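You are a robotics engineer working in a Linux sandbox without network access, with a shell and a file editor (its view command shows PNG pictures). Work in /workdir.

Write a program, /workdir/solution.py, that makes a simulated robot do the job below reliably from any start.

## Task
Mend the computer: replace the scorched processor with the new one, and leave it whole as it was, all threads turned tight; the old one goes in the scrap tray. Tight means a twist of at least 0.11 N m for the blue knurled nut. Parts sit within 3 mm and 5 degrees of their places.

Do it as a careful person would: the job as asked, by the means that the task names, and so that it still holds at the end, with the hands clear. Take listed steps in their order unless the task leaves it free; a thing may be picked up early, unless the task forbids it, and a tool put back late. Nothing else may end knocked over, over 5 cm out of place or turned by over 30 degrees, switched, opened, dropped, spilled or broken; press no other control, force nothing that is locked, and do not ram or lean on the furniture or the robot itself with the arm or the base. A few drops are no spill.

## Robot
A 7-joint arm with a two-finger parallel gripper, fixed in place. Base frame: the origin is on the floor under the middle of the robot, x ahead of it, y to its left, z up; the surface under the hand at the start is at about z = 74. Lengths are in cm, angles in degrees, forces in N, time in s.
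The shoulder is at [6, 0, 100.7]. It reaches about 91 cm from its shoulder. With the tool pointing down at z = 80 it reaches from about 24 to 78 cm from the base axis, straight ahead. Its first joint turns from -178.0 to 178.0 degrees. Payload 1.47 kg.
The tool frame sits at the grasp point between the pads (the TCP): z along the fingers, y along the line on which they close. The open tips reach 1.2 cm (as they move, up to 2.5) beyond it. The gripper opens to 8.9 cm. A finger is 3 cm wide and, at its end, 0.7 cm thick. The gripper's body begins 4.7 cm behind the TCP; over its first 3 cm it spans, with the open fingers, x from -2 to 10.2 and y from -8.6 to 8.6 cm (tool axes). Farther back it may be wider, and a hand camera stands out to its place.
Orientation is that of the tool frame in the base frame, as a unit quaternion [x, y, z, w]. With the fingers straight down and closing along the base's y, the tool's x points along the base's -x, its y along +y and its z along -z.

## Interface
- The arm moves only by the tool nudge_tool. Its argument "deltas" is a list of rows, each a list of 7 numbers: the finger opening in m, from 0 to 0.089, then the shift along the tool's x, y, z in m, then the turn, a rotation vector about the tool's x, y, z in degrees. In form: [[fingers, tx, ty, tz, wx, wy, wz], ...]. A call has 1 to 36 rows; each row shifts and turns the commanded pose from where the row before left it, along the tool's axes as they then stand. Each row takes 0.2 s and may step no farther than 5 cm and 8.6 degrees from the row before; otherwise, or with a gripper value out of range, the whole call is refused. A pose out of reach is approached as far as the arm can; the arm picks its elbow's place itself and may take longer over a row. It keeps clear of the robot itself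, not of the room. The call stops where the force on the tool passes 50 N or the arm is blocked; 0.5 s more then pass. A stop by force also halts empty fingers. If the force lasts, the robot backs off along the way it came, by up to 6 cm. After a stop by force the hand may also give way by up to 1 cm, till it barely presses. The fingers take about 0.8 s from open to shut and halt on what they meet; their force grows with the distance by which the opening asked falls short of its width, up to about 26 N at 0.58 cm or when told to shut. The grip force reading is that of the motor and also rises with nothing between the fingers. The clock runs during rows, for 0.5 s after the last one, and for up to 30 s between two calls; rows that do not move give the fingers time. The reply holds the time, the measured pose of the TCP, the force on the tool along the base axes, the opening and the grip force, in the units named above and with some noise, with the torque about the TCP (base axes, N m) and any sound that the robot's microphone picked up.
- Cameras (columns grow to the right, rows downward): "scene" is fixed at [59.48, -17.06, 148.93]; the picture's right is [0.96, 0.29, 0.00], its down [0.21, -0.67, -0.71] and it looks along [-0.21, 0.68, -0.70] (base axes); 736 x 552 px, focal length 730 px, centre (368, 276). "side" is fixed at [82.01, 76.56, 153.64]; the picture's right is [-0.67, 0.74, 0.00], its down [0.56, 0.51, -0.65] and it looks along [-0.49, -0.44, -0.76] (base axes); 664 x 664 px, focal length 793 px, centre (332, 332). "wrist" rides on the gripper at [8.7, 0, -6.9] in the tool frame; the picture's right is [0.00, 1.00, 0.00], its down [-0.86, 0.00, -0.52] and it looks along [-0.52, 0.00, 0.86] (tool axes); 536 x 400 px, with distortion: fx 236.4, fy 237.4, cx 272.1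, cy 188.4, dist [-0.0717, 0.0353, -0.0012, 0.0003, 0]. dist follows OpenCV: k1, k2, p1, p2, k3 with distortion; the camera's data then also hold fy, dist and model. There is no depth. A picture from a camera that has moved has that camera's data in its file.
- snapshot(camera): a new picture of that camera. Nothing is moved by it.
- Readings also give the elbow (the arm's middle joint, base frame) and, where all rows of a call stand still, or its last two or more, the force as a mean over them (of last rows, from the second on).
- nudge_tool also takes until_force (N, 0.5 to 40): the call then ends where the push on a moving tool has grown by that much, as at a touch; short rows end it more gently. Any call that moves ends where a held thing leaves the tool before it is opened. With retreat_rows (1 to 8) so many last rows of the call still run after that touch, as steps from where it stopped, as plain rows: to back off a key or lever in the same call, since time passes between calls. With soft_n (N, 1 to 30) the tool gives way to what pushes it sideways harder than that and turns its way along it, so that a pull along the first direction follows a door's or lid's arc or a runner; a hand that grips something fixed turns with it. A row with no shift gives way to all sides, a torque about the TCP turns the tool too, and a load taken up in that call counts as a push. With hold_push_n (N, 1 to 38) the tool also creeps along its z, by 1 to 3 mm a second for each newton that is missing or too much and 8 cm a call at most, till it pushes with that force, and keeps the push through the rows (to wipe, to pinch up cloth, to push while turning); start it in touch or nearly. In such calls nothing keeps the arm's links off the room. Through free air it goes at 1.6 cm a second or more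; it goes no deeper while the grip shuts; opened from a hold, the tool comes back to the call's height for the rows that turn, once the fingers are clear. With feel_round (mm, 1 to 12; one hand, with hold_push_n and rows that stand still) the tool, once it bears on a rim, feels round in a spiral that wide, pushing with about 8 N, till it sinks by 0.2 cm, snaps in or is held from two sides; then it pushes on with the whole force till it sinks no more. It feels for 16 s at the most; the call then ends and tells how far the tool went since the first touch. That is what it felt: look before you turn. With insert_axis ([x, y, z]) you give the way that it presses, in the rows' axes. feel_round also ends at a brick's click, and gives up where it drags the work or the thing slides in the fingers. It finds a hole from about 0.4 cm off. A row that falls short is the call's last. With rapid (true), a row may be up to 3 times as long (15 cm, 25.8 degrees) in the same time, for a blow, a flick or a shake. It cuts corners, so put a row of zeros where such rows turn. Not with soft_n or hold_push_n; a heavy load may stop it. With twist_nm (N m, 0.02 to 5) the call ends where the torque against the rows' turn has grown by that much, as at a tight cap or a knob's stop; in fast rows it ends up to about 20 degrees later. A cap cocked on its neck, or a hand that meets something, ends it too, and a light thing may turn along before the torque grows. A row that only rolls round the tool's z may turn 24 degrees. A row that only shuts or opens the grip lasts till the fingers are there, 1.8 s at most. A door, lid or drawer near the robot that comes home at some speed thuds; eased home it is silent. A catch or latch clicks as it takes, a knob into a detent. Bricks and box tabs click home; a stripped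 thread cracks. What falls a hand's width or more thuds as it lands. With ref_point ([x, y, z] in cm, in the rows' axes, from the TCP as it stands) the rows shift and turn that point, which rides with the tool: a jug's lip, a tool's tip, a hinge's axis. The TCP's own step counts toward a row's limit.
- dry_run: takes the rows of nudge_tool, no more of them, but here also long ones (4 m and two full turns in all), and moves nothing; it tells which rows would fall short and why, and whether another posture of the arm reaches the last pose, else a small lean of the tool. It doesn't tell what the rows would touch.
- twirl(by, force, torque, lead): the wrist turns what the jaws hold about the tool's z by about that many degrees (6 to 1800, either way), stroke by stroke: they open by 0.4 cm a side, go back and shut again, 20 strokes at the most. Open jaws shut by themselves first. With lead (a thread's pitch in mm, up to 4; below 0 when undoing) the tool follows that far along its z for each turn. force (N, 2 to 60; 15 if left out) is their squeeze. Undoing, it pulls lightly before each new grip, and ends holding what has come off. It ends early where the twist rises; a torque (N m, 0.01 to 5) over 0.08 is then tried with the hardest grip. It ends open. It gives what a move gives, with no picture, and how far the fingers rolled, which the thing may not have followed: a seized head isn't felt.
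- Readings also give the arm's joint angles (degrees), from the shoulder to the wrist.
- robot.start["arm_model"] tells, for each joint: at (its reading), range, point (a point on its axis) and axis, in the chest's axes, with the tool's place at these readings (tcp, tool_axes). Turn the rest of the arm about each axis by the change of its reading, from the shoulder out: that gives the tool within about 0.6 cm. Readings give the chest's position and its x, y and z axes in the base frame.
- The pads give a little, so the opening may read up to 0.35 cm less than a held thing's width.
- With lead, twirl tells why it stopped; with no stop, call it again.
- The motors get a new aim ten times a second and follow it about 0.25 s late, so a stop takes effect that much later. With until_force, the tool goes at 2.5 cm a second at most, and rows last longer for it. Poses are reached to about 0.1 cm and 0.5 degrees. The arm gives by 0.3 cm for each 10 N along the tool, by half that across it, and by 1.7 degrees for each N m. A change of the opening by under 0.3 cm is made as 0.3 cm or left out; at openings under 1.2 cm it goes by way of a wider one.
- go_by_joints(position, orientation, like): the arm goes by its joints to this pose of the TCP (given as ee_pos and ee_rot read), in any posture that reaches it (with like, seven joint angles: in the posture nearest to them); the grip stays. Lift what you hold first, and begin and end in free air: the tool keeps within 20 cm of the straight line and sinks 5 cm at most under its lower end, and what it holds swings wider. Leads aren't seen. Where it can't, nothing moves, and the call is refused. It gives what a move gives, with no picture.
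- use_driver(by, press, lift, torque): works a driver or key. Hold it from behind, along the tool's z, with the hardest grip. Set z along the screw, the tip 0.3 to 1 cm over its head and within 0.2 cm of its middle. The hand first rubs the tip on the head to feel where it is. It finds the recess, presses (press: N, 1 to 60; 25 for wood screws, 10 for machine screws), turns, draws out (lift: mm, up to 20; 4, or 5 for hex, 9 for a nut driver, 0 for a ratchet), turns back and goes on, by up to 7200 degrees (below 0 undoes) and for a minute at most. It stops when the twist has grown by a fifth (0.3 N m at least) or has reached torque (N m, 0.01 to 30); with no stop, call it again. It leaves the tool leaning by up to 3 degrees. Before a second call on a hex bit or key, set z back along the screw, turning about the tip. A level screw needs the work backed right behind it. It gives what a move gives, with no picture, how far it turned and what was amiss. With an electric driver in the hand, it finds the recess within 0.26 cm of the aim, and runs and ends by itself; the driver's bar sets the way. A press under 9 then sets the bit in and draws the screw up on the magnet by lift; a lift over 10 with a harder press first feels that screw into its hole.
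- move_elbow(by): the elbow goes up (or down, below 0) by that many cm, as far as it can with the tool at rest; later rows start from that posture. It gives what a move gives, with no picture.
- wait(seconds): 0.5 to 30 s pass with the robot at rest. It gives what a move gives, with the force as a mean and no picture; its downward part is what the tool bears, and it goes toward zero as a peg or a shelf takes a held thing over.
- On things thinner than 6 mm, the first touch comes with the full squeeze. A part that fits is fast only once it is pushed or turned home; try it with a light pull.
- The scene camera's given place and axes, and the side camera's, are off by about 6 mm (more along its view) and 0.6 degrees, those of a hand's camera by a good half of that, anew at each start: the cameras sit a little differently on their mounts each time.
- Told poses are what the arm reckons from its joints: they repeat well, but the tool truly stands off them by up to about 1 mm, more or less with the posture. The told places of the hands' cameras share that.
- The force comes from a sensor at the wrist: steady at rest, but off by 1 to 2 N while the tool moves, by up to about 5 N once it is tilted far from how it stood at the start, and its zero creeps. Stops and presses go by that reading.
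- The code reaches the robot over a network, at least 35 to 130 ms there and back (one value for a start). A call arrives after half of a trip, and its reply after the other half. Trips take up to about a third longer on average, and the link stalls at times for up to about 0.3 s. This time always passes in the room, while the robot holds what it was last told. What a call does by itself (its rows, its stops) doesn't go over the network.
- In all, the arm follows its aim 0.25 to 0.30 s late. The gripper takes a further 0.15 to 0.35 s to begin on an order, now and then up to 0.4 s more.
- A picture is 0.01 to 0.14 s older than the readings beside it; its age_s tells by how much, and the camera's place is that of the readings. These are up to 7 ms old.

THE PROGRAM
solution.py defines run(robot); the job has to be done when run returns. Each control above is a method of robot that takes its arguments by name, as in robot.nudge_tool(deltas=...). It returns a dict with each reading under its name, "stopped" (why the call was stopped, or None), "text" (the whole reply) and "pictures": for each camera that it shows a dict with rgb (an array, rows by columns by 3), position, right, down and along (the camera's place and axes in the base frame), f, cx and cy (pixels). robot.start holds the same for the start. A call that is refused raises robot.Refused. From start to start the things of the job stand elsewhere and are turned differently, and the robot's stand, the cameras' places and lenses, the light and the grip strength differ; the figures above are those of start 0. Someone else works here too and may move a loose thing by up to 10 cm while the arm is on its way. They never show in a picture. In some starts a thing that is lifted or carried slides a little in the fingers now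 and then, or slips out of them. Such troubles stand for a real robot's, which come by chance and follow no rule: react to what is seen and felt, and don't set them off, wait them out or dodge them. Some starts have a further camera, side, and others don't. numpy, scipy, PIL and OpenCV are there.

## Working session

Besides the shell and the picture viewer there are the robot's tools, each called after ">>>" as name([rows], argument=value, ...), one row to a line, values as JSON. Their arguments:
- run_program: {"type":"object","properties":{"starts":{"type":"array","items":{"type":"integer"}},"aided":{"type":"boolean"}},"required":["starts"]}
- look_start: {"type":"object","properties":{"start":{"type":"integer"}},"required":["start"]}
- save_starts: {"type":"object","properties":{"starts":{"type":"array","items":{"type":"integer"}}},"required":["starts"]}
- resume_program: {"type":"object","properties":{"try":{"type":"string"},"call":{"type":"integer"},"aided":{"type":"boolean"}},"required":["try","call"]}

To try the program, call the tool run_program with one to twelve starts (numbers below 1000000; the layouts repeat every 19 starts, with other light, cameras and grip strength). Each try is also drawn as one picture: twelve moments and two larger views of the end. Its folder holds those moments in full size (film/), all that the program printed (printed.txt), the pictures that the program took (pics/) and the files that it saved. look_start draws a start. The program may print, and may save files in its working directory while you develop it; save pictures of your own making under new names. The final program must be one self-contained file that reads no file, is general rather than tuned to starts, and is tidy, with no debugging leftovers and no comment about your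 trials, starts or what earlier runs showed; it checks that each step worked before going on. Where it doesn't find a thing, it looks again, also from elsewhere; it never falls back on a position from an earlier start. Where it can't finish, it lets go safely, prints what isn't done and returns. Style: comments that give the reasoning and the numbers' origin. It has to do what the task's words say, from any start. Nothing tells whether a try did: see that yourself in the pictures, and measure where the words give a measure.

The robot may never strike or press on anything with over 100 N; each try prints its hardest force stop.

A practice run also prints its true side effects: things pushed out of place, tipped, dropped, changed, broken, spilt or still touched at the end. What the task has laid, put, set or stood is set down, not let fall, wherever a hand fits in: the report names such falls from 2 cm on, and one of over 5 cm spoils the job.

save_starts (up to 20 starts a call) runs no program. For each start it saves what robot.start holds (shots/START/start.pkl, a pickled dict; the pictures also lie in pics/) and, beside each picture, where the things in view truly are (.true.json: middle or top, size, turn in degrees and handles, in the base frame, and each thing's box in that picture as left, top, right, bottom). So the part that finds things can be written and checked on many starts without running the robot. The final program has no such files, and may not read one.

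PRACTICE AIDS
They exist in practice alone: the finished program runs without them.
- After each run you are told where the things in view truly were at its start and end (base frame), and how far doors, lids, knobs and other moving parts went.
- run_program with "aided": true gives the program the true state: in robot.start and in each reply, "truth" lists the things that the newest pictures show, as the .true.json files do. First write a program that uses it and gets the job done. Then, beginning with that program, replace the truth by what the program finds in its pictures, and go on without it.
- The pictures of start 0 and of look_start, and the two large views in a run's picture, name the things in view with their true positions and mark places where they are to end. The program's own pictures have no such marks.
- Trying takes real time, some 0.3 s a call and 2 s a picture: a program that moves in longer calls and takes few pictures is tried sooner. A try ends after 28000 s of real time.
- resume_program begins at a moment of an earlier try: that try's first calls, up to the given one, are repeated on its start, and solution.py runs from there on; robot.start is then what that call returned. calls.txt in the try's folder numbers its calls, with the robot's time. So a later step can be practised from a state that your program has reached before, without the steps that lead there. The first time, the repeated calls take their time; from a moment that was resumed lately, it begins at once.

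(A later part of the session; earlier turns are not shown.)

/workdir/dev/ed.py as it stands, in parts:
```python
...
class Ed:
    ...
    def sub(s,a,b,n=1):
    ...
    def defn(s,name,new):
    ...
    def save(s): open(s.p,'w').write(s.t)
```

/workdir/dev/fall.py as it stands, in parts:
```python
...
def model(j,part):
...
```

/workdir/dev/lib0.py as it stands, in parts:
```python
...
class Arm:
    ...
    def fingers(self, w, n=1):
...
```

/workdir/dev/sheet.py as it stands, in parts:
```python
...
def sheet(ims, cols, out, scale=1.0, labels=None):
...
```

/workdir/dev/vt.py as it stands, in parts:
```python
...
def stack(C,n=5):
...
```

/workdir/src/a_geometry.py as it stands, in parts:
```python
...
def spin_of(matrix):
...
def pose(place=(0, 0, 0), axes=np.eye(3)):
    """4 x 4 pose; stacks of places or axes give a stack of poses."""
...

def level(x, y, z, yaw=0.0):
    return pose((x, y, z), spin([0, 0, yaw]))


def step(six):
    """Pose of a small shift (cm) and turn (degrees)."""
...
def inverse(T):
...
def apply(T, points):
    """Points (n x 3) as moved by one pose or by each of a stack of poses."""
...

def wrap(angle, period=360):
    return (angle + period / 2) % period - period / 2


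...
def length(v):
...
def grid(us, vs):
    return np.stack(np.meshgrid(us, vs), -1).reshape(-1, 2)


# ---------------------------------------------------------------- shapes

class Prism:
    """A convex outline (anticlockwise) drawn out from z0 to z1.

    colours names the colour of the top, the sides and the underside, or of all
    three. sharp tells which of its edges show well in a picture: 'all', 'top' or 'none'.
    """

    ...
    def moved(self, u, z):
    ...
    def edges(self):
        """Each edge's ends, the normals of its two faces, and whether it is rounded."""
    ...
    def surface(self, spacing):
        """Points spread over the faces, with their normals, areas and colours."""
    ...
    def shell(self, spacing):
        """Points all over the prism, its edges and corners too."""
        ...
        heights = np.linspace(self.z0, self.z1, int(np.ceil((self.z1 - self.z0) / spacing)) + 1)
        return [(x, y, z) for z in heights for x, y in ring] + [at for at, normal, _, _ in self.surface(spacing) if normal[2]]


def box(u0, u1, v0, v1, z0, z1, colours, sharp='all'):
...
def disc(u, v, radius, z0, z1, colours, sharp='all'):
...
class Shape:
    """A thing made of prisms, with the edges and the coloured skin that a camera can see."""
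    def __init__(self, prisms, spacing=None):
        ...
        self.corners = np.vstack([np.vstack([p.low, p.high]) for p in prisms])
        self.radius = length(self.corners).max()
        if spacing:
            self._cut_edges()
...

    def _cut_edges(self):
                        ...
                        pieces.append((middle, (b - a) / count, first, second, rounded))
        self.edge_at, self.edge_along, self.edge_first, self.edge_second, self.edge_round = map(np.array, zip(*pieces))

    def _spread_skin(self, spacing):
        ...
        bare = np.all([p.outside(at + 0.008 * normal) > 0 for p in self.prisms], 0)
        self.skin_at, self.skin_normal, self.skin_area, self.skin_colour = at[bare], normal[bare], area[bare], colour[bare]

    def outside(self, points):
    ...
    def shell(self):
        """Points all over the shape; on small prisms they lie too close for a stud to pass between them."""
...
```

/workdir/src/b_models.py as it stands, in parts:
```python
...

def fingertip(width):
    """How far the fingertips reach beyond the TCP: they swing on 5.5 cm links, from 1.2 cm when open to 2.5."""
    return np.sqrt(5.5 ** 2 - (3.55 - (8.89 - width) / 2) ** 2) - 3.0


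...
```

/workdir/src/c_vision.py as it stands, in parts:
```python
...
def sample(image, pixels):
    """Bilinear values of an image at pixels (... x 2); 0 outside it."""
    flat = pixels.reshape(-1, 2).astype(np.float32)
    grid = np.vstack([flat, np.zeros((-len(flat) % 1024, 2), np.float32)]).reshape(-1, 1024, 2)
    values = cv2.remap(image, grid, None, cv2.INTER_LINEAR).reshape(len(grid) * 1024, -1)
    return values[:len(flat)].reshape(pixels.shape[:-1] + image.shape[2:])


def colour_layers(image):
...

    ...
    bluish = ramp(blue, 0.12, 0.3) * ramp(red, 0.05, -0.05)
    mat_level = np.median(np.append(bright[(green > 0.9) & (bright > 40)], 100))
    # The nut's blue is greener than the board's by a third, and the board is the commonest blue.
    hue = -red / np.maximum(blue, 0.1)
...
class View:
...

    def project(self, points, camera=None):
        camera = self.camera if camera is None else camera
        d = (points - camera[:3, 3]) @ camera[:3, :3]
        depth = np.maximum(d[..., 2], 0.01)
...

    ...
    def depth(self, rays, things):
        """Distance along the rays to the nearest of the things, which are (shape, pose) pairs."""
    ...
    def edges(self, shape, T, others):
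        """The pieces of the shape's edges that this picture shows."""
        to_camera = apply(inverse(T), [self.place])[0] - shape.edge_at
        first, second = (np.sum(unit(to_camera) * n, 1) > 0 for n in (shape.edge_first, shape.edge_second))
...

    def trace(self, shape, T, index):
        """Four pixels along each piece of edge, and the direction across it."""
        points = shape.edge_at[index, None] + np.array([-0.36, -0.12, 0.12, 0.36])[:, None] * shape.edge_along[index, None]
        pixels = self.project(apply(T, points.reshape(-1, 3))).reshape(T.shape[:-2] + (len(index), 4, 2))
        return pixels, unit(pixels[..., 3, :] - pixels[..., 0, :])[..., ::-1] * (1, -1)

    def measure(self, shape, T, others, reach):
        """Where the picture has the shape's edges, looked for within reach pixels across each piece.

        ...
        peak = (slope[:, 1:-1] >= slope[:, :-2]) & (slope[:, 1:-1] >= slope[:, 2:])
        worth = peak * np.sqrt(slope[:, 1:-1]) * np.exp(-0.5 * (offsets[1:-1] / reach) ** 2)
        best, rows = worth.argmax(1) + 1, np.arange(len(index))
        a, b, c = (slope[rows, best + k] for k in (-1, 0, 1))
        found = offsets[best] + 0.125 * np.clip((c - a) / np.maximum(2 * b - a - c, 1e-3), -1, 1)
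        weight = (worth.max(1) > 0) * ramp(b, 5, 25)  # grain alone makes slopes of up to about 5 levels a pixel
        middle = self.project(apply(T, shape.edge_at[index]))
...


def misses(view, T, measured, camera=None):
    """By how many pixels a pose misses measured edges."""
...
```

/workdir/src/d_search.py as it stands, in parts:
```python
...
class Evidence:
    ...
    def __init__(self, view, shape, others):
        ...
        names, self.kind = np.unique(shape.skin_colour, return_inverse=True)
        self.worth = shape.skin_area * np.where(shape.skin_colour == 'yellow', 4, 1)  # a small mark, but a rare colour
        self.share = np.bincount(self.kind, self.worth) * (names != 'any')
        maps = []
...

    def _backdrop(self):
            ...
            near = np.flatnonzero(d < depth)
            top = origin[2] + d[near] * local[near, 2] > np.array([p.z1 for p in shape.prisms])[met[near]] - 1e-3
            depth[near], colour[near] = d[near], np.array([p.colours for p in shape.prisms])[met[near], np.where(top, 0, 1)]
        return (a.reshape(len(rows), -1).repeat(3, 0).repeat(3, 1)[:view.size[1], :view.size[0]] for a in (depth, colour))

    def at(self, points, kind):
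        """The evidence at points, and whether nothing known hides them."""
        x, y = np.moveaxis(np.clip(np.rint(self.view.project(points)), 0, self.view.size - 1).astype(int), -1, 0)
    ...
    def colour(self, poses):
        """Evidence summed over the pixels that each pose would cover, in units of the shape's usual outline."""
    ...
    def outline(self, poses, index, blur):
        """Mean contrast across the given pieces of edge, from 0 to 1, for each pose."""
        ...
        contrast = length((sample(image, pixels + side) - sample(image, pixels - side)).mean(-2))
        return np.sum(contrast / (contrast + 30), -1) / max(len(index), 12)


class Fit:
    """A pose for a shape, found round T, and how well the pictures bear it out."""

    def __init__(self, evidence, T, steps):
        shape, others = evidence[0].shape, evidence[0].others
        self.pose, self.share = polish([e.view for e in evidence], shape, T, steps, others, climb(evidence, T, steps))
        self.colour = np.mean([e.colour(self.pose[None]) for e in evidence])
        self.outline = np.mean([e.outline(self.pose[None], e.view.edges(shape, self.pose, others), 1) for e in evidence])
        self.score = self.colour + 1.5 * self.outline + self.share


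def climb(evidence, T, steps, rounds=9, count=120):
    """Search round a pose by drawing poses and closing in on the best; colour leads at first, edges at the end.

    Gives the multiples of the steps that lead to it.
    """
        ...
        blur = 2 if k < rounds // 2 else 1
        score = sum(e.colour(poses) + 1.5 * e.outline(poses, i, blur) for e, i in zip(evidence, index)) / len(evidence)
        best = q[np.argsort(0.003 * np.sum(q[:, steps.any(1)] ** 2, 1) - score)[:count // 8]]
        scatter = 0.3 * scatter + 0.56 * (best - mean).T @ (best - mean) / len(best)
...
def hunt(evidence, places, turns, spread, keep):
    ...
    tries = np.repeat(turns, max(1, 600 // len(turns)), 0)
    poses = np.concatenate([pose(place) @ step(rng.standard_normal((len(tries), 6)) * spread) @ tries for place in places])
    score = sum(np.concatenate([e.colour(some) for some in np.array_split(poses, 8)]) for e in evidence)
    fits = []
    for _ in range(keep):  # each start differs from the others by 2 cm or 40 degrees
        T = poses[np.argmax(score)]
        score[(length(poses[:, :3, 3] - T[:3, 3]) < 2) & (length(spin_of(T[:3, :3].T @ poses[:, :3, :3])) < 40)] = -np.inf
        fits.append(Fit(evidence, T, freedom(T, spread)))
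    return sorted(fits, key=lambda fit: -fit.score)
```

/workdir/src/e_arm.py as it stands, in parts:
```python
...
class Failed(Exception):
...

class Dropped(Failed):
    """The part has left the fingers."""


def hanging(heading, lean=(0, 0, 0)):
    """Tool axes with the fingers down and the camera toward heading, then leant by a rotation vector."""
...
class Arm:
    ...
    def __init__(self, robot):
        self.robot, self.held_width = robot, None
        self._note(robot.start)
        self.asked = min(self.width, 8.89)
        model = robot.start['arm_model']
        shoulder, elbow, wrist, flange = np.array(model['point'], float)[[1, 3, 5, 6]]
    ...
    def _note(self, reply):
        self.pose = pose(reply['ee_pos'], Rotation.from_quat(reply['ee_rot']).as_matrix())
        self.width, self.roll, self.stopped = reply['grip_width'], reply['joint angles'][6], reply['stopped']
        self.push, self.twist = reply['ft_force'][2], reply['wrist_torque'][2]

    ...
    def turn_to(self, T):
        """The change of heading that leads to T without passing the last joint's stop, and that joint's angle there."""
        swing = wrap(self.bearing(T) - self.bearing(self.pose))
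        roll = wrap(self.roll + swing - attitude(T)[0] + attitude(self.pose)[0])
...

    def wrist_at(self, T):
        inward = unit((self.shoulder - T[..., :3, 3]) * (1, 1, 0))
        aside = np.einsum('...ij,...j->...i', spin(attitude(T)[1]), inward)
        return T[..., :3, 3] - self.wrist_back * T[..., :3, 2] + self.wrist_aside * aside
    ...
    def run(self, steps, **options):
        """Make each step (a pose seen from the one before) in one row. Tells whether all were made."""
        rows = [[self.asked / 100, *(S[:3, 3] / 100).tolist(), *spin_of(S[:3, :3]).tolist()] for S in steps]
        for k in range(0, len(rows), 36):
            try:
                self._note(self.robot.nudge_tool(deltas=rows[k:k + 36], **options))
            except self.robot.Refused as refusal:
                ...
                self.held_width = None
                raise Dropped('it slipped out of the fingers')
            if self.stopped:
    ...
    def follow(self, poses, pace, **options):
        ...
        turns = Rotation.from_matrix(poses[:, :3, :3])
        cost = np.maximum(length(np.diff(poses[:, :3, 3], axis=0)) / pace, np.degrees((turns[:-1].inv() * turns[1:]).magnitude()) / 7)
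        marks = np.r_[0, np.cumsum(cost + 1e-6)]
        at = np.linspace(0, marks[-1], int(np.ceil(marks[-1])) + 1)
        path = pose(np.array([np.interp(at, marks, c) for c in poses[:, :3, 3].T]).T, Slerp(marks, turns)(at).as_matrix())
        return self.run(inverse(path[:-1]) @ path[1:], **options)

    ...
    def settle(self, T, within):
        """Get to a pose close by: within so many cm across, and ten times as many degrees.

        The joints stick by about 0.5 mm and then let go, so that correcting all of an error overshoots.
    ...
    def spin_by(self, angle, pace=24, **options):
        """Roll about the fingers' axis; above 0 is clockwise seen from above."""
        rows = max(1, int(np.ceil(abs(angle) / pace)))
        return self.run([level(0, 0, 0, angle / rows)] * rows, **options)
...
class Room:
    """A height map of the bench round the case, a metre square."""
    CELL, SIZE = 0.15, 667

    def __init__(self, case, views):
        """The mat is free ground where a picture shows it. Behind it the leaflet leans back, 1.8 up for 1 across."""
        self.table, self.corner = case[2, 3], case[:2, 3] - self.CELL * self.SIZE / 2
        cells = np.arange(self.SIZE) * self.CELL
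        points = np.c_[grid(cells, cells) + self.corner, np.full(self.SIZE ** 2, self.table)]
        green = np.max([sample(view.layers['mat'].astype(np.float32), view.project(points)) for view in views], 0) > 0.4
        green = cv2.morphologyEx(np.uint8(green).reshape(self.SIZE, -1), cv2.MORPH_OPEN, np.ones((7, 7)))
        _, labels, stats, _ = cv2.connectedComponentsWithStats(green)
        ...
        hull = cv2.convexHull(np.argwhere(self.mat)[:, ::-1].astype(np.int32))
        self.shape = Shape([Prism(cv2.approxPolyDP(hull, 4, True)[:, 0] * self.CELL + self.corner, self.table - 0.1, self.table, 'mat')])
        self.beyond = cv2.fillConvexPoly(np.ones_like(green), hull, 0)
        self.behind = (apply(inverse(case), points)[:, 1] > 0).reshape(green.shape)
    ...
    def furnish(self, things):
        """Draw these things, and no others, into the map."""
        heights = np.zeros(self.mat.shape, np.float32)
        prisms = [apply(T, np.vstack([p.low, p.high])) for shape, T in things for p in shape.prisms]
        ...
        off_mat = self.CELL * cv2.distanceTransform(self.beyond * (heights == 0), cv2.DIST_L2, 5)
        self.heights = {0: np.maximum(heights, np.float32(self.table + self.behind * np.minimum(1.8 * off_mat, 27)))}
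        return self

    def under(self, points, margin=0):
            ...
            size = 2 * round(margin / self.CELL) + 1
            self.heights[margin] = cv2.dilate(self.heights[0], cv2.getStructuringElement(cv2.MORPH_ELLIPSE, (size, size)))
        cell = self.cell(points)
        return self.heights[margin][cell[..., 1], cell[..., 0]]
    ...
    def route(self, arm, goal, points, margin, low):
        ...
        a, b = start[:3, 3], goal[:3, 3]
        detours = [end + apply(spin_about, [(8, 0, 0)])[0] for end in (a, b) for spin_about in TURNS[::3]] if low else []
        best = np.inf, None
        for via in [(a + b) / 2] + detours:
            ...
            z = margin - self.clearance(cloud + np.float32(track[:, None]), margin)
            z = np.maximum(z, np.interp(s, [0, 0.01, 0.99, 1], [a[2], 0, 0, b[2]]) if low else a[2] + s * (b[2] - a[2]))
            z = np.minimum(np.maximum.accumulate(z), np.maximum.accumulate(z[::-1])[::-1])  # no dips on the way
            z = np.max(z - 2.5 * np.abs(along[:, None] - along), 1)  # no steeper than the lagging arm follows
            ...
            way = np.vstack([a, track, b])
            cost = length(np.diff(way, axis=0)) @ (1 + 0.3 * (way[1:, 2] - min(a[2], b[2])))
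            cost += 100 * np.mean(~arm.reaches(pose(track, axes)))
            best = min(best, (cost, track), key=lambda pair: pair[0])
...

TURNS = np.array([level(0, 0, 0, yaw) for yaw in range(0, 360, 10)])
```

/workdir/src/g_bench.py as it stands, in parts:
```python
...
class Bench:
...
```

```bash
cd /workdir/dev && cat > e30.py <<'EOF'
from ed import Ed
# ---------------- a
a=Ed('a')
a.t='''"""Mend the computer: the scorched processor goes into the scrap tray, the new one into its socket.

The processor lies under a cooling block and a fan, which are threaded on two studs and held down by two knurled
nuts. So the nuts, the fan and the block are taken off and laid on the mat in front of the case, the processors are
changed, and all goes back in the opposite order. Last, the nuts are tightened by turns.

Each thing has a model made of coloured prisms. It is found by fitting that model to the colours and edges in the
pictures, first from afar and then from close by with the wrist camera, which is trued up on the computer itself.
Before each step the bench is looked over, and the step is chosen by how things then lie. That is also how the job
goes on after a part has slipped out of the fingers or has been moved.

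Lengths are in cm, angles in degrees, forces in N. A pose is a 4 x 4 matrix, in the base frame unless said otherwise.
"""
'''+a.t
a.sub('''def level(x, y, z, yaw=0.0):
''','''def level(x, y, z, yaw=0.0):
    """Pose of something upright."""
''')
a.sub('''def wrap(angle, period=360):
    return (angle + period / 2) % period - period / 2
''','''def wrap(angle):
    return (angle + 180) % 360 - 180
''')
a.sub('''    return np.stack(np.meshgrid(us, vs), -1).reshape(-1, 2)
''','''    return np.stack(np.meshgrid(us, vs), -1).reshape(-1, 2)


TURNS = np.array([level(0, 0, 0, yaw) for yaw in range(0, 360, 10)])
''')
a.sub('''    colours names the colour of the top, the sides and the underside, or of all
    three. sharp tells which of its edges show well in a picture: 'all', 'top' or 'none'.
''','''    colours names the colour of the top, the sides and the underside, or one for all three; 'any' stands for
    mirroring metal and mixed colours. sharp tells which edges show well in a picture: 'all', 'top' or 'none'.
''')
a.sub('''        return [(x, y, z) for z in heights for x, y in ring] + [at for at, normal, _, _ in self.surface(spacing) if normal[2]]
''','''        ends = [at for at, normal, _, _ in self.surface(spacing) if normal[2]]
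        return [(x, y, z) for z in heights for x, y in ring] + ends
''')
a.sub('''        self.edge_at, self.edge_along, self.edge_first, self.edge_second, self.edge_round = map(np.array, zip(*pieces))
''','''        self.edge_at, self.edge_along, self.edge_first, self.edge_second, self.edge_round = map(np.array, zip(*pieces))
''')
a.sub('''        self.skin_at, self.skin_normal, self.skin_area, self.skin_colour = at[bare], normal[bare], area[bare], colour[bare]
''','''        self.skin_at, self.skin_normal = at[bare], normal[bare]
        self.skin_area, self.skin_colour = area[bare], colour[bare]
''')
a.sub('''        self.radius = length(self.corners).max()
''','')
a.save()

# ---------------- b
open('/workdir/src/b_models.py','w').write('''

# ---------------------------------------------------------------- the hand and the things of the job
# The hand's sizes are those of its data sheet. The things' sizes are measured from close pictures of them.

def fingertip(width):
    """How far the fingertips reach beyond the TCP: they swing on 5.5 cm links, from 1.2 cm when open to 2.5."""
    return np.sqrt(5.5 ** 2 - (3.55 - (8.89 - width) / 2) ** 2) - 3.0


@lru_cache(None)
def hand_shape(width, margin=0.0):
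    """The gripper in the tool frame: its body, the camera on its bracket, and the fingers with their links."""
    tip, half, m = fingertip(width), width / 2, margin
    prisms = [box(-2.1, 2.1, -5.2, 5.2, -8.0, -4.7 + m, 'any'), box(-3.9, 3.9, -5.2, 5.2, -24.0, -8.0, 'any'),
              box(3.9, 11.0, -1.6, 1.6, -11.0, -6.1, 'any')]
    for s in (-1, 1):
        prisms += [box(-1.55 - m, 1.55 + m, s * (half - m), s * (half + 0.7 + m), tip - 3.9, tip + m, 'any'),
                   box(-1.0 - m, 1.0 + m, s * half, s * (half + 1.3 + m), tip - 4.6, tip - 0.9 + m, 'any'),
                   box(-1.55 - m, 1.55 + m, s * min(half + 0.3, 1.6), s * (half + 2.0 + m), -6.5, tip - 3.9 + m, 'any'),
                   box(-1.0 - m, 1.0 + m, s * half, s * (half + 3.6 + m), -7.5, tip - 5.2 + m, 'any'),
                   box(-1.0 - m, 1.0 + m, s * half, s * (half + 4.2), -10.0, -4.9 + m, 'any')]
    return Shape(prisms)


@lru_cache(None)
def hand_points(width):
    return hand_shape(width).shell()


def case_shape():
    """Origin on the table under the socket; u runs along the studs, v toward the ports."""
    prisms = [box(-10, 10, -9.55, 9.55, 0, 0.3, 'any', 'none'),  # floor
              box(-9.2, 9.2, -8.7, 8.7, 1.44, 1.6, 'board', 'none'),
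              box(-10, 10, -9.55, -9.3, 0, 2.6, 'any', 'none'),  # front wall
              box(-10, 10, 9.3, 9.55, 0, 6.0, 'any', 'none'),  # back wall
              box(8.3, 8.55, -7.7, 5.3, 1.6, 4.0, 'any', 'none'),  # memory
              box(-0.58, 4.58, -8.35, -7.47, 1.6, 2.5, 'grey', 'top'),  # power plug
              disc(-6.21, -6.81, 0.93, 1.6, 1.88, 'grey any any', 'top'),  # coin cell
              Prism([(-3.9, -3.93), (-1.84, -3.93), (-3.9, -1.87)], 1.6, 1.61, 'yellow', 'top'),  # corner mark
              box(-2.5, 2.5, -2, 2, 1.6, 2.44, 'grey', 'none'),  # socket
              box(-1.7, 1.7, -1.7, 1.7, 2.44, 2.45, 'yellow', 'top')]  # its pins
    prisms += [box(u0, u1, 6.5, 8.67, 1.6, top, 'grey any any', 'top') for u0, u1, top in  # ports
               ((-8.3, -5.3, 4.5), (-3.9, -2.1, 3.9), (-1.3, 0.5, 3.9), (1.22, 4.4, 2.9), (5.8, 7.4, 3.5))]
    prisms += [disc(-8.2, 3.8 - 1.3 * k, 0.4, 1.6, 2.5, 'any', 'top') for k in range(7)]  # capacitors
    for s in (-1, 1):
        prisms += [box(9.72 * s, 10 * s, -9.55, 9.55, 0, 2.6, 'any', 'none'),  # side wall
                   disc(4.6 * s, 0, 0.25, 1.6, 9.3, 'any', 'none')]  # stud
        for t in (-1, 1):  # the socket's corner posts
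            prisms += [box(1.3 * s, 2.5 * s, 2.06 * t, 2.5 * t, 1.6, 2.75, 'grey', 'top'),
                       box(2.06 * s, 2.5 * s, 1.3 * t, 2.06 * t, 1.6, 2.75, 'grey', 'top')]
    return Shape(prisms, 1.0)


def tray_shape():
    """The walls taper toward the foot, so only the rim is a true edge."""
    prisms = [box(-5.9, 5.9, -4.4, 4.4, 0, 0.4, 'red', 'none')]
    for s in (-1, 1):
        prisms += [box(5.9 * s, 6.5 * s, -4.6, 4.6, 0.9, 2.5, 'red', 'top'),
                   box(-6.1, 6.1, 4.4 * s, 5 * s, 0.9, 2.5, 'red', 'top')]
    return Shape(prisms, 1.0)


CASE, TRAY = case_shape(), tray_shape()
CARRIER = Shape([box(-4.25, 4.25, -4.25, 4.25, 0, 0.4, 'pink'),
                 box(-1.4, 1.4, -1.4, 1.4, 0.4, 1.8, 'any', 'none')], 0.8)  # the foam under the new processor

# A part's origin is its middle. The fan and the block have an ear on each side, with a hole for a stud.
NUT = Shape([disc(0, 0, 1.29, -0.2, 0.73, 'nut'), disc(0, 0, 0.7, -0.75, -0.2, 'nut'),
             disc(0, 0, 0.31, -0.76, 0.74, 'any')], 0.4)
FAN = Shape([box(-2.48, 2.48, -2.48, 2.48, -0.9, 0.89, 'dark'), box(-5.48, 5.48, -1.08, 1.08, 0.5, 0.89, 'dark'),
             disc(0, 0, 2.1, 0.89, 0.9, 'blades', 'none')], 0.6)
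BLOCK = Shape([box(-2.5, 2.5, -2.5, 2.5, -1.69, 1.72, 'fins any any'),
               box(-2.49, 2.49, -2.49, 2.49, -1.7, -1.69, 'copper', 'none'),
               box(-5.51, 5.51, -1.09, 1.09, -1.4, -1.15, 'grey')], 0.6)

# A processor is keyed: its yellow corner has to point to the mark on the board, as it does in these frames.
CHIP = Shape([box(-2, 2, -2, 2, -0.275, -0.2, 'chip', 'top'),
              box(-1.77, 1.77, -1.77, 1.77, -0.2, 0.15, 'grey any any', 'top'),
              Prism([(-1.76, -1.76), (-0.41, -1.76), (-1.76, -0.41)], 0.15, 0.16, 'yellow', 'top')], 0.4)
SCORCHED = Shape(CHIP.prisms + [disc(0, 0, 1.35, 0.15, 0.16, 'any', 'none')], 0.4)

# Where the parts' middles sit in the case.
CHIP_SEAT, BLOCK_SEAT, FAN_SEAT = level(0, 0, 2.76), level(0, 0, 4.72), level(0, 0, 7.32)
NUT_SEATS = level(-4.6, 0, 9.0), level(4.6, 0, 9.0)
STACK = (BLOCK, BLOCK_SEAT), (FAN, FAN_SEAT), (NUT, NUT_SEATS[0]), (NUT, NUT_SEATS[1])
COMPUTER = Shape(CASE.prisms + [p.moved(seat[0, 3], seat[2, 3]) for shape, seat in STACK for p in shape.prisms], 1.3)
''')

# ---------------- c
c=Ed('c')
c.sub('''    grid = np.vstack([flat, np.zeros((-len(flat) % 1024, 2), np.float32)]).reshape(-1, 1024, 2)
    values = cv2.remap(image, grid, None, cv2.INTER_LINEAR).reshape(len(grid) * 1024, -1)
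''','''    rows = np.vstack([flat, np.zeros((-len(flat) % 1024, 2), np.float32)]).reshape(-1, 1024, 2)
    values = cv2.remap(image, rows, None, cv2.INTER_LINEAR).reshape(len(rows) * 1024, -1)
''')
c.sub('''    mat_level = np.median(np.append(bright[(green > 0.9) & (bright > 40)], 100))
''','''    mat_level = np.median(np.append(bright[(green > 0.9) & (bright > 40)], 100))  # the measure of brightness
''')
c.sub('''    def project(self, points, camera=None):
''','''    def project(self, points, camera=None):
        """The pixels at which points show, by OpenCV's lens model."""
''')
c.sub('''        """The pieces of the shape's edges that this picture shows."""
''','''        """The pieces of the shape's edges that this picture shows; a rounded one shows only as an outline."""
''')
c.sub('''        points = shape.edge_at[index, None] + np.array([-0.36, -0.12, 0.12, 0.36])[:, None] * shape.edge_along[index, None]
''','''        marks = np.array([-0.36, -0.12, 0.12, 0.36])[:, None]
        points = shape.edge_at[index, None] + marks * shape.edge_along[index, None]
''')
c.sub('''        worth = peak * np.sqrt(slope[:, 1:-1]) * np.exp(-0.5 * (offsets[1:-1] / reach) ** 2)
''','''        worth = peak * np.sqrt(slope[:, 1:-1]) * np.exp(-0.5 * (offsets[1:-1] / reach) ** 2)  # strong and near
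''')
c.sub('''        found = offsets[best] + 0.125 * np.clip((c - a) / np.maximum(2 * b - a - c, 1e-3), -1, 1)
''','''        found = offsets[best] + 0.125 * np.clip((c - a) / np.maximum(2 * b - a - c, 1e-3), -1, 1)  # a parabola's top
''')
c.defn('polish','''
def polish(views, shape, T, steps, others, q):
    """Fit a pose to the edges in the pictures, from T moved by q times the steps by which it may be off.

    Gives the pose and the share of the edges in view that lie within 0.7 pixels of it.
    """
    def miss(q):
        return np.concatenate([misses(view, T @ step(q @ steps), m) for view, m in zip(views, measured)])

    for reach in (1.5, 1.0):
        measured = [view.measure(shape, T @ step(q @ steps), others, reach) for view in views]
        weight = np.concatenate([m[3] for m in measured])
        for _ in range(4):  # Gauss-Newton; an edge is good to about half a pixel, and one far off counts little
            r = miss(q)
            J = np.array([miss(q + 0.01 * e) - r for e in np.eye(6)]).T / 0.01
            w = weight / 0.5 ** 2 / (1 + (r / (0.4 * reach)) ** 2)
            q = q - np.linalg.solve(J.T * w @ J + np.eye(6), J.T * w @ r + q)
    return T @ step(q @ steps), np.sum((np.abs(miss(q)) < 0.7) * (weight > 0.1)) / max(len(weight), 12)
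''')
c.save()

# ---------------- d
d=Ed('d')
d.sub('''        self.worth = shape.skin_area * np.where(shape.skin_colour == 'yellow', 4, 1)  # a small mark, but a rare colour
''','''        self.worth = shape.skin_area * np.where(shape.skin_colour == 'yellow', 4, 1)  # a small mark, a rare colour
''')
d.sub('''            top = origin[2] + d[near] * local[near, 2] > np.array([p.z1 for p in shape.prisms])[met[near]] - 1e-3
            depth[near], colour[near] = d[near], np.array([p.colours for p in shape.prisms])[met[near], np.where(top, 0, 1)]
        return (a.reshape(len(rows), -1).repeat(3, 0).repeat(3, 1)[:view.size[1], :view.size[0]] for a in (depth, colour))
''','''            top = origin[2] + d[near] * local[near, 2] > np.array([p.z1 for p in shape.prisms])[met[near]] - 1e-3
            depth[near] = d[near]
            colour[near] = np.array([p.colours for p in shape.prisms])[met[near], np.where(top, 0, 1)]
        width, height = view.size
        return (a.reshape(len(rows), -1).repeat(3, 0).repeat(3, 1)[:height, :width] for a in (depth, colour))
''')
d.sub('''        return np.sum(contrast / (contrast + 30), -1) / max(len(index), 12)
''','''        return np.sum(contrast / (contrast + 30), -1) / max(len(index), 12)  # under 12 pieces tell little
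''')
d.defn('Fit','''
class Fit:
    """A pose for a shape, found round T, and how well the pictures bear it out.

    colour, outline and share (of the edges that are met) each run up to about 1.
    """

    def __init__(self, evidence, T, steps):
        shape, others, views = evidence[0].shape, evidence[0].others, [e.view for e in evidence]
        self.pose, self.share = polish(views, shape, T, steps, others, climb(evidence, T, steps))
        poses = self.pose[None]
        self.colour = np.mean([e.colour(poses) for e in evidence])
        self.outline = np.mean([e.outline(poses, e.view.edges(shape, self.pose, others), 1) for e in evidence])
        self.score = self.colour + 1.5 * self.outline + self.share
''')
d.sub('''        score = sum(e.colour(poses) + 1.5 * e.outline(poses, i, blur) for e, i in zip(evidence, index)) / len(evidence)
''','''        score = np.mean([e.colour(poses) + 1.5 * e.outline(poses, i, blur) for e, i in zip(evidence, index)], 0)
''')
d.sub('''    poses = np.concatenate([pose(place) @ step(rng.standard_normal((len(tries), 6)) * spread) @ tries for place in places])
''','''    poses = np.concatenate([pose(at) @ step(rng.standard_normal((len(tries), 6)) * spread) @ tries for at in places])
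''')
d.sub('''    for _ in range(keep):  # each start differs from the others by 2 cm or 40 degrees
        T = poses[np.argmax(score)]
        score[(length(poses[:, :3, 3] - T[:3, 3]) < 2) & (length(spin_of(T[:3, :3].T @ poses[:, :3, :3])) < 40)] = -np.inf
''','''    for _ in range(keep):  # each guess differs from the others by 2 cm or 40 degrees
        T = poses[np.argmax(score)]
        off = inverse(T) @ poses
        score[(length(off[:, :3, 3]) < 2) & (length(spin_of(off[:, :3, :3])) < 40)] = -np.inf
''')
d.save()

# ---------------- e
e=Ed('e')
e.sub('''class Dropped(Failed):
    """The part has left the fingers."""


''','')
e.sub("raise Dropped('it slipped out of the fingers')","raise Failed('a part slipped out of the fingers')")
e.sub('''        self.robot, self.held_width = robot, None
        self._note(robot.start)
        self.asked = min(self.width, 8.89)
''','''        self.robot, self.held_width = robot, None
        self._note(robot.start)
        self.asked = min(self.width, WIDE)
''')
e.sub('''        self.width, self.roll, self.stopped = reply['grip_width'], reply['joint angles'][6], reply['stopped']
''','''        self.width, self.roll, self.stopped = reply['grip_width'], reply['joint angles'][6], reply['stopped']
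''')
e.sub('''        """The change of heading that leads to T without passing the last joint's stop, and that joint's angle there."""
''','''        """The change of heading that leads to T without passing the last joint's stop, and that joint's angle."""
''')
e.sub('''    def wrist_at(self, T):
''','''    def wrist_at(self, T):
        """About where the arm's wrist is when the tool is at T."""
''')
e.sub('''        """Make each step (a pose seen from the one before) in one row. Tells whether all were made."""
''','''        """Make each step (a pose seen from the one before) in one row. Tells whether all were made.

        Fingers that close by more than their pads can give (0.35 cm) have lost what they held.
        """
''')
e.sub('''        cost = np.maximum(length(np.diff(poses[:, :3, 3], axis=0)) / pace, np.degrees((turns[:-1].inv() * turns[1:]).magnitude()) / 7)
        marks = np.r_[0, np.cumsum(cost + 1e-6)]
        at = np.linspace(0, marks[-1], int(np.ceil(marks[-1])) + 1)
        path = pose(np.array([np.interp(at, marks, c) for c in poses[:, :3, 3].T]).T, Slerp(marks, turns)(at).as_matrix())
''','''        shifts = length(np.diff(poses[:, :3, 3], axis=0))
        angles = np.degrees((turns[:-1].inv() * turns[1:]).magnitude())
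        marks = np.r_[0, np.cumsum(np.maximum(shifts / pace, angles / 7) + 1e-6)]
        at = np.linspace(0, marks[-1], int(np.ceil(marks[-1])) + 1)
        places = np.array([np.interp(at, marks, c) for c in poses[:, :3, 3].T]).T
        path = pose(places, Slerp(marks, turns)(at).as_matrix())
''')
e.sub('''        """Get to a pose close by: within so many cm across, and ten times as many degrees.
''','''        """Get to a pose close by: within so many cm across, four times that in height, and twelve times in degrees.
''')
e.sub('''        """Roll about the fingers' axis; above 0 is clockwise seen from above."""
''','''        """Roll about the fingers' axis by up to pace degrees a row; above 0 is clockwise seen from above."""
''')
e.sub('''    CELL, SIZE = 0.15, 667

    def __init__(self, case, views):
        """The mat is free ground where a picture shows it. Behind it the leaflet leans back, 1.8 up for 1 across."""
''','''    CELL, SIZE = 0.15, 667

    def __init__(self, case, views):
        """The mat is free ground where a picture shows it. What falls may roll some way off its front and sides."""
''')
e.sub('''        green = np.max([sample(view.layers['mat'].astype(np.float32), view.project(points)) for view in views], 0) > 0.4
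''','''        green = np.max([sample(np.float32(view.layers['mat']), view.project(points)) for view in views], 0) > 0.4
''')
e.sub('''        self.shape = Shape([Prism(cv2.approxPolyDP(hull, 4, True)[:, 0] * self.CELL + self.corner, self.table - 0.1, self.table, 'mat')])
''','''        outline = cv2.approxPolyDP(hull, 4, True)[:, 0] * self.CELL + self.corner
        self.shape = Shape([Prism(outline, self.table - 0.1, self.table, 'mat')])
''')
e.sub('''        """Draw these things, and no others, into the map."""
''','''        """Draw these things into the map, and the leaflet behind the mat: 27 cm high, leaning back 1 for 1.8."""
''')
e.sub('''        self.heights = {0: np.maximum(heights, np.float32(self.table + self.behind * np.minimum(1.8 * off_mat, 27)))}
''','''        ground = self.table + self.behind * np.minimum(1.8 * off_mat, 27)
        self.heights = {0: np.maximum(heights, np.float32(ground))}
''')
e.sub('''            self.heights[margin] = cv2.dilate(self.heights[0], cv2.getStructuringElement(cv2.MORPH_ELLIPSE, (size, size)))
''','''            brush = cv2.getStructuringElement(cv2.MORPH_ELLIPSE, (size, size))
            self.heights[margin] = cv2.dilate(self.heights[0], brush)
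''')
e.sub('''        detours = [end + apply(spin_about, [(8, 0, 0)])[0] for end in (a, b) for spin_about in TURNS[::3]] if low else []
''','''        detours = [end + 8 * way for end in (a, b) for way in TURNS[::3, :3, 0]] if low else []
''')
e.sub('''            z = np.maximum(z, np.interp(s, [0, 0.01, 0.99, 1], [a[2], 0, 0, b[2]]) if low else a[2] + s * (b[2] - a[2]))
''','''            z = np.maximum(z, np.r_[a[2], 0 * s[2:], b[2]] if low else a[2] + s * (b[2] - a[2]))
''')
e.sub('''            cost = length(np.diff(way, axis=0)) @ (1 + 0.3 * (way[1:, 2] - min(a[2], b[2])))
''','''            cost = length(np.diff(way, axis=0)) @ (1 + 0.3 * (way[1:, 2] - min(a[2], b[2])))  # length, dearer aloft
''')
e.sub('''


TURNS = np.array([level(0, 0, 0, yaw) for yaw in range(0, 360, 10)])
''','\n')
e.save()
b=Ed('b'); b.sub('''def fingertip(width):''','''WIDE = 8.89  # the fingers' full opening


def fingertip(width):''').sub("(8.89 - width)","(WIDE - width)").save()
EOF
PYTHONPATH=. python3 e30.py && cd .. && cat src/[a-e]*.py | awk 'length>120' ; grep -n "wrap(.*,.*)" src/*.py | grep -v "wrap(self\|wrap(att" ; grep -n "\.radius" src/*.py | grep -v prism; tail -5 src/e_arm.py | cat -A | cut -c1-60
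```

```text
src/a_geometry.py:120:        self.radius = length(self.low - self.middle).max()
            way = np.vstack([a, track, b])$
            cost = length(np.diff(way, axis=0)) @ (1 + 0.3 *
            cost += 100 * np.mean(~arm.reaches(pose(track, a
            best = min(best, (cost, track), key=lambda pair:
        return [*pose(best[1], axes), goal]$
```

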